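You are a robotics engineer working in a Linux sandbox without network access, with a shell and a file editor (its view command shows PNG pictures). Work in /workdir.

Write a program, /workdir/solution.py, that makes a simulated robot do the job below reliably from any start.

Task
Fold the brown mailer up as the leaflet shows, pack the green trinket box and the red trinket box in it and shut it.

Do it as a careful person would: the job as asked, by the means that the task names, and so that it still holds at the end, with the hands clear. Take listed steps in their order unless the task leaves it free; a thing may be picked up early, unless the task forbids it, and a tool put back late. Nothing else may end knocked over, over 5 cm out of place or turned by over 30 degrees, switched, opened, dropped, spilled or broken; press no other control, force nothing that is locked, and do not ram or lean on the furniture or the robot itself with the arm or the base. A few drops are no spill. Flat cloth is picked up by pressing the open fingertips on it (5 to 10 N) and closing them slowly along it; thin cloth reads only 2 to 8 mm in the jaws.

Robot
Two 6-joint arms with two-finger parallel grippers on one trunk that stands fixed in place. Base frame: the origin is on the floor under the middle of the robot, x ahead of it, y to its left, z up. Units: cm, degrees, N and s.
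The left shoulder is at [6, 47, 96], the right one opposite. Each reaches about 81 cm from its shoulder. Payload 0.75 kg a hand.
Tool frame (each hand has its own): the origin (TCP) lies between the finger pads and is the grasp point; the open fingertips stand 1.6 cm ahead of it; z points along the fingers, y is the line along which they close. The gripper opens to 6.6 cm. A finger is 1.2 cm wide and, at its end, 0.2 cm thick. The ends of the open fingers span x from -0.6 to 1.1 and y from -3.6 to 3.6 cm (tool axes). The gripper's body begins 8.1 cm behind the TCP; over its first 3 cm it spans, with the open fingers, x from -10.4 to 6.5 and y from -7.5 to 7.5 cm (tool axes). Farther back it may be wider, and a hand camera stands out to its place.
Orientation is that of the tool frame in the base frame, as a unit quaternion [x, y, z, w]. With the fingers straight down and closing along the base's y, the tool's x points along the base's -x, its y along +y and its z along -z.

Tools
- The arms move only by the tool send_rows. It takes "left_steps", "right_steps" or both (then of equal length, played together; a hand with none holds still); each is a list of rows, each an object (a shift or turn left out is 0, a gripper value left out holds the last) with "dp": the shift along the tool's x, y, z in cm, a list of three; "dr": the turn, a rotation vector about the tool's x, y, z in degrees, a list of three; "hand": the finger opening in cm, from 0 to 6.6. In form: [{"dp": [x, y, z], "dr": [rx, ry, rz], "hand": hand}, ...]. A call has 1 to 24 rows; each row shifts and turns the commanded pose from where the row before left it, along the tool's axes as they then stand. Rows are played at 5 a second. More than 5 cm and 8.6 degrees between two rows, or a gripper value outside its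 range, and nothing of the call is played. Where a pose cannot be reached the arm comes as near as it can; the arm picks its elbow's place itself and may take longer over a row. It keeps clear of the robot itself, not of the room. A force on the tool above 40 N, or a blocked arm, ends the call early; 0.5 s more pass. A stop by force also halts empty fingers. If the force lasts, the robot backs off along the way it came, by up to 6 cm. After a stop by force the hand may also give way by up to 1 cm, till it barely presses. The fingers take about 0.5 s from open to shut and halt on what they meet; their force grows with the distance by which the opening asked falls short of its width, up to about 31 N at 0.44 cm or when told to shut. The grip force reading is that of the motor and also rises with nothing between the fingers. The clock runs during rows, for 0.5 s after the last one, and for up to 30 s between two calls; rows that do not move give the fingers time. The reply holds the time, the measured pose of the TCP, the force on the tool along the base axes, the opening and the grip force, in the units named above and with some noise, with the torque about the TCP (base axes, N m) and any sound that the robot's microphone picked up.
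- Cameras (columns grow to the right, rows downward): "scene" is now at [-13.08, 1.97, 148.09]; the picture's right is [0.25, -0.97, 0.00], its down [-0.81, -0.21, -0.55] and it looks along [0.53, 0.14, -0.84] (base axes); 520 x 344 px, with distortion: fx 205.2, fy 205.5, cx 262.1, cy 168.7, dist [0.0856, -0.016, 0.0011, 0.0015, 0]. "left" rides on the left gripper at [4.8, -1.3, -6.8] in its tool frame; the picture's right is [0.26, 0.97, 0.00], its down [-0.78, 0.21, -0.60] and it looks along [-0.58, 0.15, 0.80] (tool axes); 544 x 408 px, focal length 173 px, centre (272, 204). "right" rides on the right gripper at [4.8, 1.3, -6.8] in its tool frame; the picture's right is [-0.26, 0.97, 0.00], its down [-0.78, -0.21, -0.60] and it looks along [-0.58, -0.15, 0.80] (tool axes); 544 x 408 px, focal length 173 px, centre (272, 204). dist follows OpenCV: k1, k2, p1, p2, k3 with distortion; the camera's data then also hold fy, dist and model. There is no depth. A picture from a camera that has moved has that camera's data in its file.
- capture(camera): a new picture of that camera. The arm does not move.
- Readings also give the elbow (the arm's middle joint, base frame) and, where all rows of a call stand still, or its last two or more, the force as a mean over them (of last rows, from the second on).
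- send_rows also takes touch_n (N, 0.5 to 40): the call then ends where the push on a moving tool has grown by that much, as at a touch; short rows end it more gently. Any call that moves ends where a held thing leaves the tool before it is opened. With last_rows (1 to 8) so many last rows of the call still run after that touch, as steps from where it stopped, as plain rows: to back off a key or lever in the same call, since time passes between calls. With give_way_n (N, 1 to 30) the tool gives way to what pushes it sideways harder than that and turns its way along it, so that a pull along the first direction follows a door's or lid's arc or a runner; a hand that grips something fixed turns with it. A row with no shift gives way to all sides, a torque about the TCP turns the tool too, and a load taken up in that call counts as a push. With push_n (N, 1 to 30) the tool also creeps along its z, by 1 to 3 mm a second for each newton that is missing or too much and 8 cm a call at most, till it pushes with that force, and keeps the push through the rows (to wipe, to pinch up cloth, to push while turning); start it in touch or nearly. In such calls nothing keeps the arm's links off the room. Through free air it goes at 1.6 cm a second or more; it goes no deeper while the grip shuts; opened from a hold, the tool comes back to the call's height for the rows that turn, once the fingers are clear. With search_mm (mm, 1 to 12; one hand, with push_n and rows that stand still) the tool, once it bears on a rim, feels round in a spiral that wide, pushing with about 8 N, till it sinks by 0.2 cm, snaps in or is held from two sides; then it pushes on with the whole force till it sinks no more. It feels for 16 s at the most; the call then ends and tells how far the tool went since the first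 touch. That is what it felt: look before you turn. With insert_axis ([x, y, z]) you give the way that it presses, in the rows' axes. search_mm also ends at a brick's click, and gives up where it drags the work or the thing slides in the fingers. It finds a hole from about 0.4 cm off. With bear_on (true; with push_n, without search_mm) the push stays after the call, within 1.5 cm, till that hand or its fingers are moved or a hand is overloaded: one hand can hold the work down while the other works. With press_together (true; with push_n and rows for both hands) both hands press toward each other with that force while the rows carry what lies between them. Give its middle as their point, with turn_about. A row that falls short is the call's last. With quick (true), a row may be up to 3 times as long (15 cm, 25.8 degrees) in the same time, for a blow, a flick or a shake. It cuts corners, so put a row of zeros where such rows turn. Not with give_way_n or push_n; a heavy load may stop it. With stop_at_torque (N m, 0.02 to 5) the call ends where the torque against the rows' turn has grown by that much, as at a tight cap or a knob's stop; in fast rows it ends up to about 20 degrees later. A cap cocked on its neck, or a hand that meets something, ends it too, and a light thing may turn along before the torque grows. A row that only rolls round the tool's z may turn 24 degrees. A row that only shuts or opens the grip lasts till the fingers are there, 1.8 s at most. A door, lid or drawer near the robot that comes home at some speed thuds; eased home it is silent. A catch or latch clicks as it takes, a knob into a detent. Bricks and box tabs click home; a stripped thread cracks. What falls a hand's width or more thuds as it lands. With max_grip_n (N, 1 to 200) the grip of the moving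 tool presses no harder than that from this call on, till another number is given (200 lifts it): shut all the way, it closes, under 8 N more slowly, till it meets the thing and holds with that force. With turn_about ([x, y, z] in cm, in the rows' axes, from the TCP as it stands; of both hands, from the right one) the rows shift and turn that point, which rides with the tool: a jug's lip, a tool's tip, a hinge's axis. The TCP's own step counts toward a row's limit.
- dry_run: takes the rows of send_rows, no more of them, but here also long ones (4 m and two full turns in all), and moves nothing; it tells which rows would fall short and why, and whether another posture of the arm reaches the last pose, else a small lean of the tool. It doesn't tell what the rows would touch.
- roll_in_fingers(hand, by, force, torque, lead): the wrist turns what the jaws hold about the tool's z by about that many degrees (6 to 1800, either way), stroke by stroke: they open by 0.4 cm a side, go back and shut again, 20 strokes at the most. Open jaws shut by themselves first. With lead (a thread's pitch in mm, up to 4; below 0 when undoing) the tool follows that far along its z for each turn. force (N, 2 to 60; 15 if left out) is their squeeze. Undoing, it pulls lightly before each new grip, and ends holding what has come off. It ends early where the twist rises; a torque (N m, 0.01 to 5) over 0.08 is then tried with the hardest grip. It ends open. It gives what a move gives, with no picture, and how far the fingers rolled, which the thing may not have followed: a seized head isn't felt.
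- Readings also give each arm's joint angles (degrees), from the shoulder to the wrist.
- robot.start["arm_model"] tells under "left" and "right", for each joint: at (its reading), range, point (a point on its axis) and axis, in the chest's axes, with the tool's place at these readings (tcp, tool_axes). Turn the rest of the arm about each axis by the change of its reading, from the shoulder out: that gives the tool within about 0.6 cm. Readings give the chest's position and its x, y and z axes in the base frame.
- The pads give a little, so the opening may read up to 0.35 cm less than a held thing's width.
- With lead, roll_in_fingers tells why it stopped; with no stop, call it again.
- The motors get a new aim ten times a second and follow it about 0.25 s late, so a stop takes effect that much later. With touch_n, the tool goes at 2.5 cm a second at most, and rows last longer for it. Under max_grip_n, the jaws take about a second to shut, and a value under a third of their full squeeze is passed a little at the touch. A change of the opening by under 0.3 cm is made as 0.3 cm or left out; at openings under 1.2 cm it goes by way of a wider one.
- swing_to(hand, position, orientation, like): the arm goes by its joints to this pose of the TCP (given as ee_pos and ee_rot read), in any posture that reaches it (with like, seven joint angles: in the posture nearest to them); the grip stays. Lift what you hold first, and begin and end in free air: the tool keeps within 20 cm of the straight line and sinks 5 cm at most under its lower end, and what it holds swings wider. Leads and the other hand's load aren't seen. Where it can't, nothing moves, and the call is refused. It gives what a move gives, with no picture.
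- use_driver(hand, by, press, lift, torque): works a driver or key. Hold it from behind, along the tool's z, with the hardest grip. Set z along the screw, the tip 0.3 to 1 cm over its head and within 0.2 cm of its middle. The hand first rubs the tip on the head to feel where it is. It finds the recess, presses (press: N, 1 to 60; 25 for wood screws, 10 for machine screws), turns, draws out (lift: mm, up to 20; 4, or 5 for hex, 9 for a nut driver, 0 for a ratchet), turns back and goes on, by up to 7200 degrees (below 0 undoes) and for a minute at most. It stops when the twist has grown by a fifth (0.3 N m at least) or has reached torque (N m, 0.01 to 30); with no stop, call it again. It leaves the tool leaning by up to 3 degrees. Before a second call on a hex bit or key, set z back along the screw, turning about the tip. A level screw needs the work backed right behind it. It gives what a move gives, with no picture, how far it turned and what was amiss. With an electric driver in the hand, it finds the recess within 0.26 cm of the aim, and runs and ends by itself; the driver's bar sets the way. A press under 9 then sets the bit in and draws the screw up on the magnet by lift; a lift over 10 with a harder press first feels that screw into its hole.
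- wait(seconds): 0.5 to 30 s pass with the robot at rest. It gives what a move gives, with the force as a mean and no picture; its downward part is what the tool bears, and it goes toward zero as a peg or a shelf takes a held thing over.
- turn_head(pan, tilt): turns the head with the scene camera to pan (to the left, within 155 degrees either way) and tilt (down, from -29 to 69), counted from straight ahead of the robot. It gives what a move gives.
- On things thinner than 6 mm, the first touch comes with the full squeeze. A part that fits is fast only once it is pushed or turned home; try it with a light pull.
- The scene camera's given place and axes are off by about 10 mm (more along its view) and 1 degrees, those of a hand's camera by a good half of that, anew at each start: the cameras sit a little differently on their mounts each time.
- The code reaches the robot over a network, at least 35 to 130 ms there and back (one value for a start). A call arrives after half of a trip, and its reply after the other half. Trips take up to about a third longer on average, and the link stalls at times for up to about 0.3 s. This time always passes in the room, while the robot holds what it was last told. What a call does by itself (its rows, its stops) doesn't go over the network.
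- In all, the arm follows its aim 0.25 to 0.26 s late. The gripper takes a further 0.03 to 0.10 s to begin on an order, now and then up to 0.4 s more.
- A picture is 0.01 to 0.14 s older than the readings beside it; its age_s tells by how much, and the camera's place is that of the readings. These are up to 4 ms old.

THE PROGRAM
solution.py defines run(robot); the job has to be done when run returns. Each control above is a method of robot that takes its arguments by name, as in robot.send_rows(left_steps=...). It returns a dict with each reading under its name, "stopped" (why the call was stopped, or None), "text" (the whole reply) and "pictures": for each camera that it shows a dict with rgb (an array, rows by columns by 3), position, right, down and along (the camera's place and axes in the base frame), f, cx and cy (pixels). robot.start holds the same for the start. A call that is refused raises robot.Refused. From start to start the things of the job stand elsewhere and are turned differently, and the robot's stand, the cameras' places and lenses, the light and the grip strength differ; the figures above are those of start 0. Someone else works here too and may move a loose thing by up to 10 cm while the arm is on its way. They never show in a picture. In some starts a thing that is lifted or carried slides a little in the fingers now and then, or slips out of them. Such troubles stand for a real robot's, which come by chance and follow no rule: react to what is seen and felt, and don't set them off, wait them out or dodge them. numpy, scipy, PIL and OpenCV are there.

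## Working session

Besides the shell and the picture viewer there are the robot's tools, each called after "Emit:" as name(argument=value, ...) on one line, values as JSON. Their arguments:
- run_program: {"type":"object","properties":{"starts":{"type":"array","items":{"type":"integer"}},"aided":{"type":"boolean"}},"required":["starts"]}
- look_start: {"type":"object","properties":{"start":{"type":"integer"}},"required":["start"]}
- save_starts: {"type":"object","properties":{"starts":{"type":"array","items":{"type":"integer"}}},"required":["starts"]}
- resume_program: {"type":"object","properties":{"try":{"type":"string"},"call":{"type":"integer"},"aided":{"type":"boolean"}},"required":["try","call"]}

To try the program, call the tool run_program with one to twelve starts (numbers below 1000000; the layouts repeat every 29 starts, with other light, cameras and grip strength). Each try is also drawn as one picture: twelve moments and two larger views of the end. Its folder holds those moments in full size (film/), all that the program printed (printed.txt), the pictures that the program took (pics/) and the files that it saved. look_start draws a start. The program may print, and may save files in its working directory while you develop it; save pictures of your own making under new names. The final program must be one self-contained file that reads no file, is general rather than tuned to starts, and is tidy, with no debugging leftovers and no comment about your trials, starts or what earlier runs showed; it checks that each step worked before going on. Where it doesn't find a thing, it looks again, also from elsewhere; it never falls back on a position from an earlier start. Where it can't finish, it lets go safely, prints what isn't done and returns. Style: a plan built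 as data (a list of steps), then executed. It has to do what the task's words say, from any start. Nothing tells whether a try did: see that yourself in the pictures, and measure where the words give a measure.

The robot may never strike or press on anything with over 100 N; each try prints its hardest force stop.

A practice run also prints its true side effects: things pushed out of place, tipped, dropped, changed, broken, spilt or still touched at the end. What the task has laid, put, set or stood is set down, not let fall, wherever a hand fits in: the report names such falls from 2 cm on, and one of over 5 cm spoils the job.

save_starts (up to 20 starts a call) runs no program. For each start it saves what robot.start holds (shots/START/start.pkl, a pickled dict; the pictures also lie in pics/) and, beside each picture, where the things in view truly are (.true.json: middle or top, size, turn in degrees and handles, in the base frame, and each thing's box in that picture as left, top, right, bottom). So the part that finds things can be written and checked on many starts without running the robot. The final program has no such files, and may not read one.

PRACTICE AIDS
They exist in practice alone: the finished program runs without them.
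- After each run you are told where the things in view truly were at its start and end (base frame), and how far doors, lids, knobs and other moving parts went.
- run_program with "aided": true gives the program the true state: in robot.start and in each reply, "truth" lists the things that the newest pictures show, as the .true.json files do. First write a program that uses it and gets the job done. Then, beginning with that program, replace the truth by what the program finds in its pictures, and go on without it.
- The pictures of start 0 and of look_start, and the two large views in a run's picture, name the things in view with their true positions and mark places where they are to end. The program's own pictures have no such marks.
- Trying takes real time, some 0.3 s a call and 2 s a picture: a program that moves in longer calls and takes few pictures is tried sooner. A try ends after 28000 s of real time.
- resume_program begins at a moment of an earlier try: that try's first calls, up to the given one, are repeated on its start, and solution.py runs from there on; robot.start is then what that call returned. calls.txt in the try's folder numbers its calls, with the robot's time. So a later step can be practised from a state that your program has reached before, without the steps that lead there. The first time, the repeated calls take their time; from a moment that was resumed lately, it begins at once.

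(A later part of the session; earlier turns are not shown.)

```bash
cd /workdir; wc -c v2/*.py
```

```text
  8702 v2/arm.py
  1375 v2/base.py
  5375 v2/calib.py
   735 v2/ed.py
 16686 v2/fold.py
  8297 v2/hold.py
  1627 v2/kin.py
   282 v2/lib.py
  7442 v2/lid.py
  2418 v2/main.py
  5198 v2/model.py
  8129 v2/pack.py
 12276 v2/plan.py
 10005 v2/rec.py
  6400 v2/scene.py
  6315 v2/shift.py
  8670 v2/sight.py
  2681 v2/steps.py
   549 v2/t_chain.py
   909 v2/t_track.py
  6209 v2/track.py
  2215 v2/util.py
  8059 v2/vision.py
130554 total
```

```bash
cd /workdir/v2; cat base.py kin.py model.py arm.py
```

```text
import collections
import contextlib
import copy
import functools
import heapq
import itertools
import math
import re
import numpy as np
import cv2
from scipy.spatial.distance import cdist
from scipy.spatial.transform import Rotation as Rot

def unit(v):
    v = np.asarray(v, float); return v / np.linalg.norm(v)
def frame(z, y=None, x=None):
    z = unit(z)
    if y is not None:
        y = unit(np.asarray(y, float) - z * np.dot(y, z)); x = np.cross(y, z)
    else:
        x = unit(np.asarray(x, float) - z * np.dot(x, z)); y = np.cross(z, x)
    return np.column_stack([x, y, z])
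def rv(R): return np.degrees(cv2.Rodrigues(np.ascontiguousarray(R))[0].ravel()) if 0 < np.trace(R) < 2.999 else Rot.from_matrix(R).as_rotvec(degrees=True)
def rot(v): return cv2.Rodrigues(np.radians(np.asarray(v, float)))[0]
def Rz(a): return rot([0, 0, a])
def ortho(M):
    u, _, vt = np.linalg.svd(M); return u @ vt
def sind(a): return math.sin(math.radians(a))
def cosd(a): return math.cos(math.radians(a))
UP = np.array([0, 0, 1.0])
CAM_R = {'left': ortho(np.array([[0.26, 0.97, 0], [-0.78, 0.21, -0.6], [-0.58, 0.15, 0.8]]).T),
         'right': ortho(np.array([[-0.26, 0.97, 0], [-0.78, -0.21, -0.6], [-0.58, -0.15, 0.8]]).T)}
CAM_P = {'left': np.array([4.8, -1.3, -6.8]), 'right': np.array([4.8, 1.3, -6.8])}
SH = {'left': np.array([6, 47, 96.]), 'right': np.array([6, -47, 96.])}

SIGN = {'left': -1.0, 'right': 1.0}
R_TOOL = np.array([[0, 0, 1.], [0, 1, 0], [-1, 0, 0]])
UPPER, BEND, FORE, HAND = 30.594, 11.31, 30.0, 19.97
def _r(ax, a):
    c, s = math.cos(math.radians(a)), math.sin(math.radians(a))
    if ax == 0: return np.array([[1, 0, 0], [0, c, -s], [0, s, c]])
    if ax == 1: return np.array([[c, 0, s], [0, 1, 0], [-s, 0, c]])
    return np.array([[c, -s, 0], [s, c, 0], [0, 0, 1]])
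def chain(h, q):
    s = SIGN[h]; A = _r(2, s * q[0]); B = A @ _r(1, q[1] + BEND); C = A @ _r(1, q[1] + q[2] - 90)
    D = C @ _r(0, s * q[3]); E = D @ _r(1, q[4]); F = E @ _r(0, s * q[5])
    el = SH[h] + UPPER * B[:, 2]; wr = el + FORE * C[:, 0]; p = wr + HAND * E[:, 0]
    axes = np.array([s * A[:, 2], A[:, 1], A[:, 1], s * C[:, 0], D[:, 1], s * E[:, 0]])
    return p, F @ R_TOOL, axes, np.array([SH[h], SH[h], el, wr, wr, wr])
def ik(h, p, R):
    s = SIGN[h]; w = np.asarray(p) - HAND * R[:, 2] - SH[h]; r = math.hypot(w[0], w[1]); d = math.hypot(r, w[2])
    c = (d * d - UPPER ** 2 - FORE ** 2) / (2 * UPPER * FORE)
    if abs(c) > 1: return None
    e = math.acos(c); a = math.atan2(r, w[2]) - math.atan2(FORE * math.sin(e), UPPER + FORE * math.cos(e))
    head = math.degrees(math.atan2(w[1], w[0])); q1 = math.degrees(a) - BEND; q2 = math.degrees(e) + BEND
    W = (_r(2, head) @ _r(1, q1 + q2 - 90)).T @ R @ R_TOOL.T
    return np.array([s * head, q1, q2, s * math.degrees(math.atan2(W[1, 0], -W[2, 0])), math.degrees(math.acos(max(-1, min(1, W[0, 0])))), s * math.degrees(math.atan2(W[0, 1], W[0, 2]))])
def joints(rep, h):
    j = rep[h + '_joint angles']; return np.array(j[:2] + j[3:], float)

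TABLE_Z, THICK = 74.0, 0.28
TRINKET, BOARD = np.array([2.2, 3.2, 1.15]), np.array([7.0, 6.0, 0.3])
def _arc(cx, cy, r, a0, a1, n):
    return [(cx + r * math.cos(a), cy + r * math.sin(a)) for a in np.radians(np.linspace(a0, a1, n))]
def _sym(half):
    return half + [(-x, y) for x, y in half[::-1]]
def _panels():
    P = {'floor': (None, None, None, _sym([(8.33, -5.65), (8.33, 5.65)])),
         'F': ('floor', (0, -5.65), (-1, 0), _sym(_arc(0, -10.97, 1.0, 80, 0, 4) + [(8.05, -10.97), (8.05, -5.65)])),
         'B': ('floor', (0, 5.65), (1, 0), _sym([(8.05, 5.65), (8.05, 10.94)])),
         'L': ('B', (0, 10.94), (1, 0), _sym([(7.22, 10.94), (7.22, 21.91)])),
         'T': ('L', (0, 21.91), (1, 0), _sym([(6.72, 21.91)] + _arc(4.85, 24.83, 1.87, 0, 90, 5)))}
    ear = [(8.0, 5.98), (12.9, 5.98), (13.35, 6.4), (13.35, 9.2), (10.8, 10.6), (8.0, 10.75)]
    tab = [(19.57, 1.9), (19.9, 2.05), (19.9, 3.8), (19.57, 3.95), (19.57, 5.08), (14.3, 5.35)]
    for side, s in (('l', -1), ('r', 1)):
        for name, parent, x, poly in (
                ('fe', 'F', 8.0, [(x, -y) for x, y in ear[::-1]]), ('be', 'B', 8.0, ear),
                ('o', 'floor', 8.33, [(8.33, -5.65), (9.0, -5.8), (13.63, -5.8), (13.63, 5.8), (9.0, 5.8), (8.33, 5.65)]),
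                ('t', side + 'o', 13.63, [(13.63, -5.35), (14.3, -5.35), (14.3, 5.35), (13.63, 5.35)]),
                ('i', side + 't', 14.3, [(x, -y) for x, y in tab[::-1]] + tab),
                ('w', 'L', 7.2, [(7.2, 11.2), (8.3, 11.65), (9.5, 12.6), (10.5, 14.0), (11.6, 15.9), (11.6, 19.85), (7.2, 21.3)])):
            P[side + name] = (parent, (s * x, 0), (0, -s), [(s * u, v) for u, v in poly][::s])
    return P
PANELS = _panels()
NAMES = list(PANELS)
IDX = {n: i for i, n in enumerate(NAMES)}
SLOTS = [[(sx * x, sy * y) for x, y in ((7.47, 1.8), (7.47, 4.2), (7.95, 4.2), (7.95, 1.8))][::sx * sy] for sx in (1, -1) for sy in (1, -1)]
LINEAGE = np.zeros((len(NAMES), len(NAMES)), bool)
for _n in NAMES[1:]:
    LINEAGE[IDX[_n]] = LINEAGE[IDX[PANELS[_n][0]]]; LINEAGE[IDX[_n], IDX[_n]] = True
def _rim(step=0.45):
    pts, out, owner = [], [], []
    for k, poly in [(IDX[n], PANELS[n][3]) for n in NAMES] + [(0, s) for s in SLOTS]:
        for a, b in zip(np.array(poly), np.roll(poly, -1, 0)):
            L = np.linalg.norm(b - a); n = int(L / step)
            for i in range(n if L > 0.5 else 0):
                pts.append(a + (b - a) * (i + 0.5) / n); out.append([(b - a)[1] / L, -(b - a)[0] / L]); owner.append(k)
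    pts, out, n = np.array(pts), np.array(out), len(pts)
    face = np.repeat([1.0, -1.0], n)
    return np.c_[np.tile(pts, (2, 1)), face * THICK / 2], np.c_[np.tile(out, (2, 1)), 0 * face], face, np.tile(owner, 2)
RIM, RIM_OUT, RIM_FACE, RIM_OWNER = _rim()
LABELS = np.full((840, 840), -1, np.int16)
for _k, _poly in [(IDX[n], PANELS[n][3]) for n in NAMES] + [(-1, s) for s in SLOTS]:
    cv2.fillPoly(LABELS, [np.round((np.array(_poly) + [21, 13]) * 20 * 16).astype(np.int32)], _k, shift=4)

class Mailer:
    """Place of the floor panel and the angle of each crease (0 is flat)."""
    def __init__(s, pos, R, ang=None):
        s.pos = np.array(pos, float); s.R = np.array(R, float); s.ang = np.zeros(len(NAMES)) if ang is None else np.array(ang, float); s.known = {}
    def copy(s, **ang):
        m = Mailer(s.pos, s.R, s.ang)
        for n, a in ang.items(): m[n] = a
        return m
    def __getitem__(s, n): return s.ang[IDX[n]]
    def __setitem__(s, n, a): s.ang[IDX[n]] = a
    @property
    def yaw(s): return math.degrees(math.atan2(s.R[1, 0], s.R[0, 0]))
    def memo(s):
        key = (s.pos.tobytes(), s.R.tobytes(), s.ang.tobytes())
        if s.known.get('key') != key: s.known = {'key': key}
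        return s.known
    def frames(s):
        """For each panel: its turn and shift from the flat blank, and its crease's axis and a point on that."""
        if 'frames' in s.memo(): return s.known['frames']
        n = len(NAMES); R = np.zeros((n, 3, 3)); t = np.zeros((n, 3)); ax = np.zeros((n, 3)); pv = np.zeros((n, 3))
        R[0], t[0] = s.R, s.pos
        for k in range(1, n):
            parent, p, a, _ = PANELS[NAMES[k]]; j = IDX[parent]; p = np.array([*p, 0.0]); a = np.array([*a, 0.0])
            R[k] = R[j] @ (_r(0, a[0] * s.ang[k]) if a[0] else _r(1, a[1] * s.ang[k]))
            pv[k] = R[j] @ p + t[j]; t[k] = pv[k] - R[k] @ p; ax[k] = R[j] @ a
        s.known['frames'] = R, t, ax, pv
        return R, t, ax, pv
    def at(s, name, x, y, z=0.0):
        R, t, _, _ = s.frames(); return R[IDX[name]] @ [x, y, z] + t[IDX[name]]
    def axes(s, name): return s.frames()[0][IDX[name]]
    def placed(s, x, y, yaw): return Mailer([x, y, s.pos[2]], Rz(yaw), s.ang)

def cast(frames, eye, rays):
    """Depth and number of the first panel that each ray meets."""
    R, t = frames[:2]; o = np.einsum('kji,kj->ki', R, eye - t); d = np.einsum('kji,nj->kni', R, rays)
    z = -o[:, None, 2] / np.where(abs(d[..., 2]) < 1e-9, 1e-9, d[..., 2])
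    u = np.clip((o[:, None, :2] + d[..., :2] * z[..., None] + [21, 13]) * 20 + 0.5, 0, 839).astype(int)
    z = np.where((LABELS[u[..., 1], u[..., 0]] == np.arange(len(R))[:, None]) & (z > 0), z, np.inf)
    return z.min(0), z.argmin(0)

TIP = np.array([0.38, 0, 1.51])
STIFF = np.radians([75, 275, 235, 52, 190, 25])
class Trouble(Exception):
    """A step can't go on as planned."""
class NoRoom(Trouble):
    """The hands can't do a step where the mailer lies."""
class NoWay(Trouble):
    """An arm finds no free way."""
class Slipped(Trouble):
    """What the jaws held has left them."""
class Lost(Exception):
    """The mailer can't be made out in the pictures."""
class Moved(Trouble):
    """A thing isn't where it was seen."""
def jacobian(h, q, point=None):
    p, R, ax, pt = chain(h, q); p = p + R @ TIP if point is None else point
    return np.vstack([np.cross(ax, p - pt).T * math.pi / 180, ax.T])

def wrench(force=None, at=(0, 0, 0), moment=0.0):
    """Force and moment about the point between the fingertips, for a force that acts that far from it."""
    force = np.zeros(3) if force is None else np.asarray(force, float)
    return force if len(force) == 6 else np.r_[force, np.cross(at, force) + moment]

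class Arm:
    """One arm. Its poses are true poses of the point between the fingertips."""
    def __init__(s, h):
        s.h = h; s.zero = np.zeros(6); s.base = np.zeros(3); s.tip = TIP.copy(); s.cam_p = CAM_P[h]; s.cam_R = CAM_R[h]
        s.band = np.array([0.28, 0.7, 0.26, 0.2, 0.18, 0.28]); s.planted = s.gripping = False; s.held = None; s.sag = np.zeros(6); s.side = np.zeros(6); s.load = np.zeros(3)
    def read(s, rep):
        s.raw = np.array(rep[s.h + '_ee_pos'], float), Rot.from_quat(rep[s.h + '_ee_rot']).as_matrix()
        j = joints(rep, s.h); p, R = chain(s.h, j)[:2]; J = jacobian(s.h, j, p)[:3]
        s.q = j + J.T @ np.linalg.solve(J @ J.T + 0.05 * np.eye(3), s.raw[0] - p); s.raw = s.raw[0], chain(s.h, s.q)[1]
        s.opening = rep[s.h + '_opening']; s.force = np.array(rep[s.h + '_ft_force'], float); s.squeeze = rep[s.h + '_grip_force']
    def pose(s, q=None):
        p, R = chain(s.h, (s.q if q is None else q) + s.zero)[:2]; return p + R @ s.tip + s.base, R
    def solve(s, p, R):
        q = ik(s.h, np.asarray(p) - R @ s.tip - s.base, R); return None if q is None else q - s.zero
    def camera(s, q=None):
        p, R = s.pose(q); return p + R @ (s.cam_p - TIP), R @ s.cam_R
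    def give(s, q, load):
        return jacobian(s.h, q).T @ (load * np.repeat([180 / math.pi, 1], 3)) / 100 / STIFF
    def aims(s, path, loads):
        """Joint commands that make up for sag and friction and press with the given loads."""
        out, side, last = [], s.side.copy(), s.q
        for q, load in zip(path, loads):
            side = np.clip(side + (q - last) / 0.08, -1, 1) * (not s.planted); last, s.load = q, wrench(load)
            out.append(q + s.give(q, s.load) + s.sag + s.band * side)
        s.side, s.goal = side, last
        return out

class Rig:
    """The robot, seen as two calibrated arms."""
    def __init__(s, robot):
        s.robot = robot; s.clicks = 0; s.head = None; s.left, s.right = s.arms = Arm('left'), Arm('right'); s.take(robot.start)
        for a in s.arms: s.sync(a)
    def other(s, a): return s.arms[a is s.left]
    def take(s, rep):
        s.clicks += sum(line.count('click') for line in rep.get('text', '').splitlines() if 'heard' in line)
        if 'left_ee_pos' in rep:
            for a in s.arms: a.read(rep)
        record(s, rep)
        return rep
    def sync(s, a):
        a.cmd, a.goal, a.side, a.load = a.raw, a.q.copy(), np.zeros(6), np.zeros(3)
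    def swing(s, a, q):
        p, R = chain(a.h, q)[:2]
        s.take(s.robot.swing_to(hand=a.h, position=p.tolist(), orientation=Rot.from_matrix(R).as_quat().tolist(), like=[q[0], q[1], 0, *q[2:]]))
        s.sync(a); a.cmd, a.goal = (p, R), np.array(q, float)
    def script(s, aims):
        """The rows of one call toward the first of these aims, each with the number of its aim. aims: [{arm: (position, axes, opening)}]."""
        script = []
        for i, aim in enumerate(aims):
            gaps = {a: (p - a.cmd[0], rv(R @ a.cmd[1].T)) for a, (p, R, _) in aim.items()}
            parts = math.ceil(max(max(np.linalg.norm(d) / 4.9, np.linalg.norm(w) / 8.4, 0.1) for d, w in gaps.values()))
            if len(script) + parts > 24: break
            for _ in range(parts):
                script.append((i, {}))
                for a, (d, w) in gaps.items():
                    pos, R = a.cmd; a.cmd = pos + d / parts, rot(w / parts) @ R
                    script[-1][1][a] = row = {'dp': (R.T @ d / parts).tolist(), 'dr': (R.T @ w / parts).tolist()}
                    if aim[a][2] is not None: row['hand'] = float(np.clip(aim[a][2], 0, 6.6))
            for a in aim: a.cmd = aim[a][:2]
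        return script
    def play(s, plans, **options):
        """plans: {arm: [(joints, opening or None, load)]}, one entry for each row. A flap that leaves a hand which only pushes it doesn't end them."""
        aims = [{} for _ in range(max(map(len, plans.values())))]; patience = 4
        for a, plan in plans.items():
            joints, openings, loads = zip(*plan, *[(plan[-1][0], None, plan[-1][2])] * (len(aims) - len(plan)))
            for aim, q, opening in zip(aims, a.aims(joints, loads), openings): aim[a] = *chain(a.h, q)[:2], opening
        while aims:
            resting = {a: (*a.cmd, None) for a in s.arms}; script = s.script(aims)
            rep = s.take(s.robot.send_rows(**{a.h + '_steps': [rows[a] for _, rows in script] for a in aims[0]}, **options))
            stop = rep['stopped'] or ''; short = [a for a in aims[0] if any(k.startswith(a.h + ' hand out of reach') for k in rep)]; slipped = 'held thing left' in stop
            if stop or short: log('STOP', stop[:80], [v for k, v in rep.items() if 'out of reach' in k])
            if slipped and patience and not any(a.gripping and a.h + ' hand' in stop for a in s.arms):
                row = re.search(r'row (\d+)', stop); patience -= 1
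                aims = [{**resting, **aim} for aim in aims[script[min(int(row[1]) if row else 24, len(script)) - 1][0]:]]
                for a in s.arms: a.cmd = a.raw
            elif stop or short:
                for a in s.arms if stop else short: s.sync(a)
                raise (Slipped if slipped else Trouble)(stop or 'a pose is out of reach')
            else: aims = aims[script[-1][0] + 1:]
    def rows(s, a, marks, speed=3.5, turn=6.0, straight=True):
        """Rows through the marks (position, axes[, opening[, load]]), straight or by the joints."""
        out, q0, load0 = [], a.goal, wrench(a.load)
        for mark in marks:
            p, R, opening, load = (*mark, None, None)[:4]; load = wrench(load)
            q1 = a.solve(p, R); p0, R0 = a.pose(q0); w = rv(R @ R0.T)
            if q1 is None: raise Trouble('a pose is out of reach')
            if straight:
                n = max(1, math.ceil(max(np.linalg.norm(p - p0) / speed, np.linalg.norm(w) / turn, np.linalg.norm((load - load0)[:3]) / 4) - 1e-6))
                path = [a.solve(p0 + (p - p0) * t, rot(w * t) @ R0) for t in np.arange(1, n + 1) / n]
                if any(q is None for q in path): raise Trouble('a path is out of reach')
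            else:
                path = s.blend(a, q0, q1, speed, turn); n = len(path)
            out += [(q, opening if i == 0 else None, load0 + (load - load0) * (i + 1) / n) for i, q in enumerate(path)]
            q0, load0 = q1, load
        return out
    def blend(s, a, q0, q1, speed=3.5, turn=6.0):
        poses = [a.pose(q0 + (q1 - q0) * t) for t in np.linspace(0, 1, 9)]
        n = max(1, math.ceil(8 * max(max(np.linalg.norm(u[0] - v[0]) / speed, np.linalg.norm(rv(u[1].T @ v[1])) / turn) for u, v in zip(poses, poses[1:]))))
        return [q0 + (q1 - q0) * (i + 1) / n for i in range(n)]
    def move(s, a, marks, speed=3.5, turn=6.0, straight=True, **options):
        a.planted = False
        s.play({a: s.rows(a, marks, speed, turn, straight)}, **options)
    def settle(s, a, tol=0.1, tries=4):
        """In free air: bring the tool to its goal, and learn how the arm sags here."""
        for _ in range(tries):
            miss = a.goal - a.q; off = jacobian(a.h, a.q) @ miss
            if np.linalg.norm(off[:3]) < tol and np.linalg.norm(off[3:]) < 1.0: return
            a.sag = a.sag + 0.7 * miss; s.play({a: [(a.goal, None, np.zeros(3))]})
    def press(s, a, load, opening=None, **options):
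        """Bear with this load on what the fingers touch now."""
        a.goal, a.planted = a.q.copy(), True
        s.play({a: s.rows(a, [(*a.pose(), opening, load)])}, **options)
    def grip(s, a, opening, **options):
        s.play({a: [(a.goal, opening, a.load), (a.goal, None, a.load)]}, **options)
    def picture(s, name): return s.take(s.robot.capture(camera=name))['pictures'][name]
```

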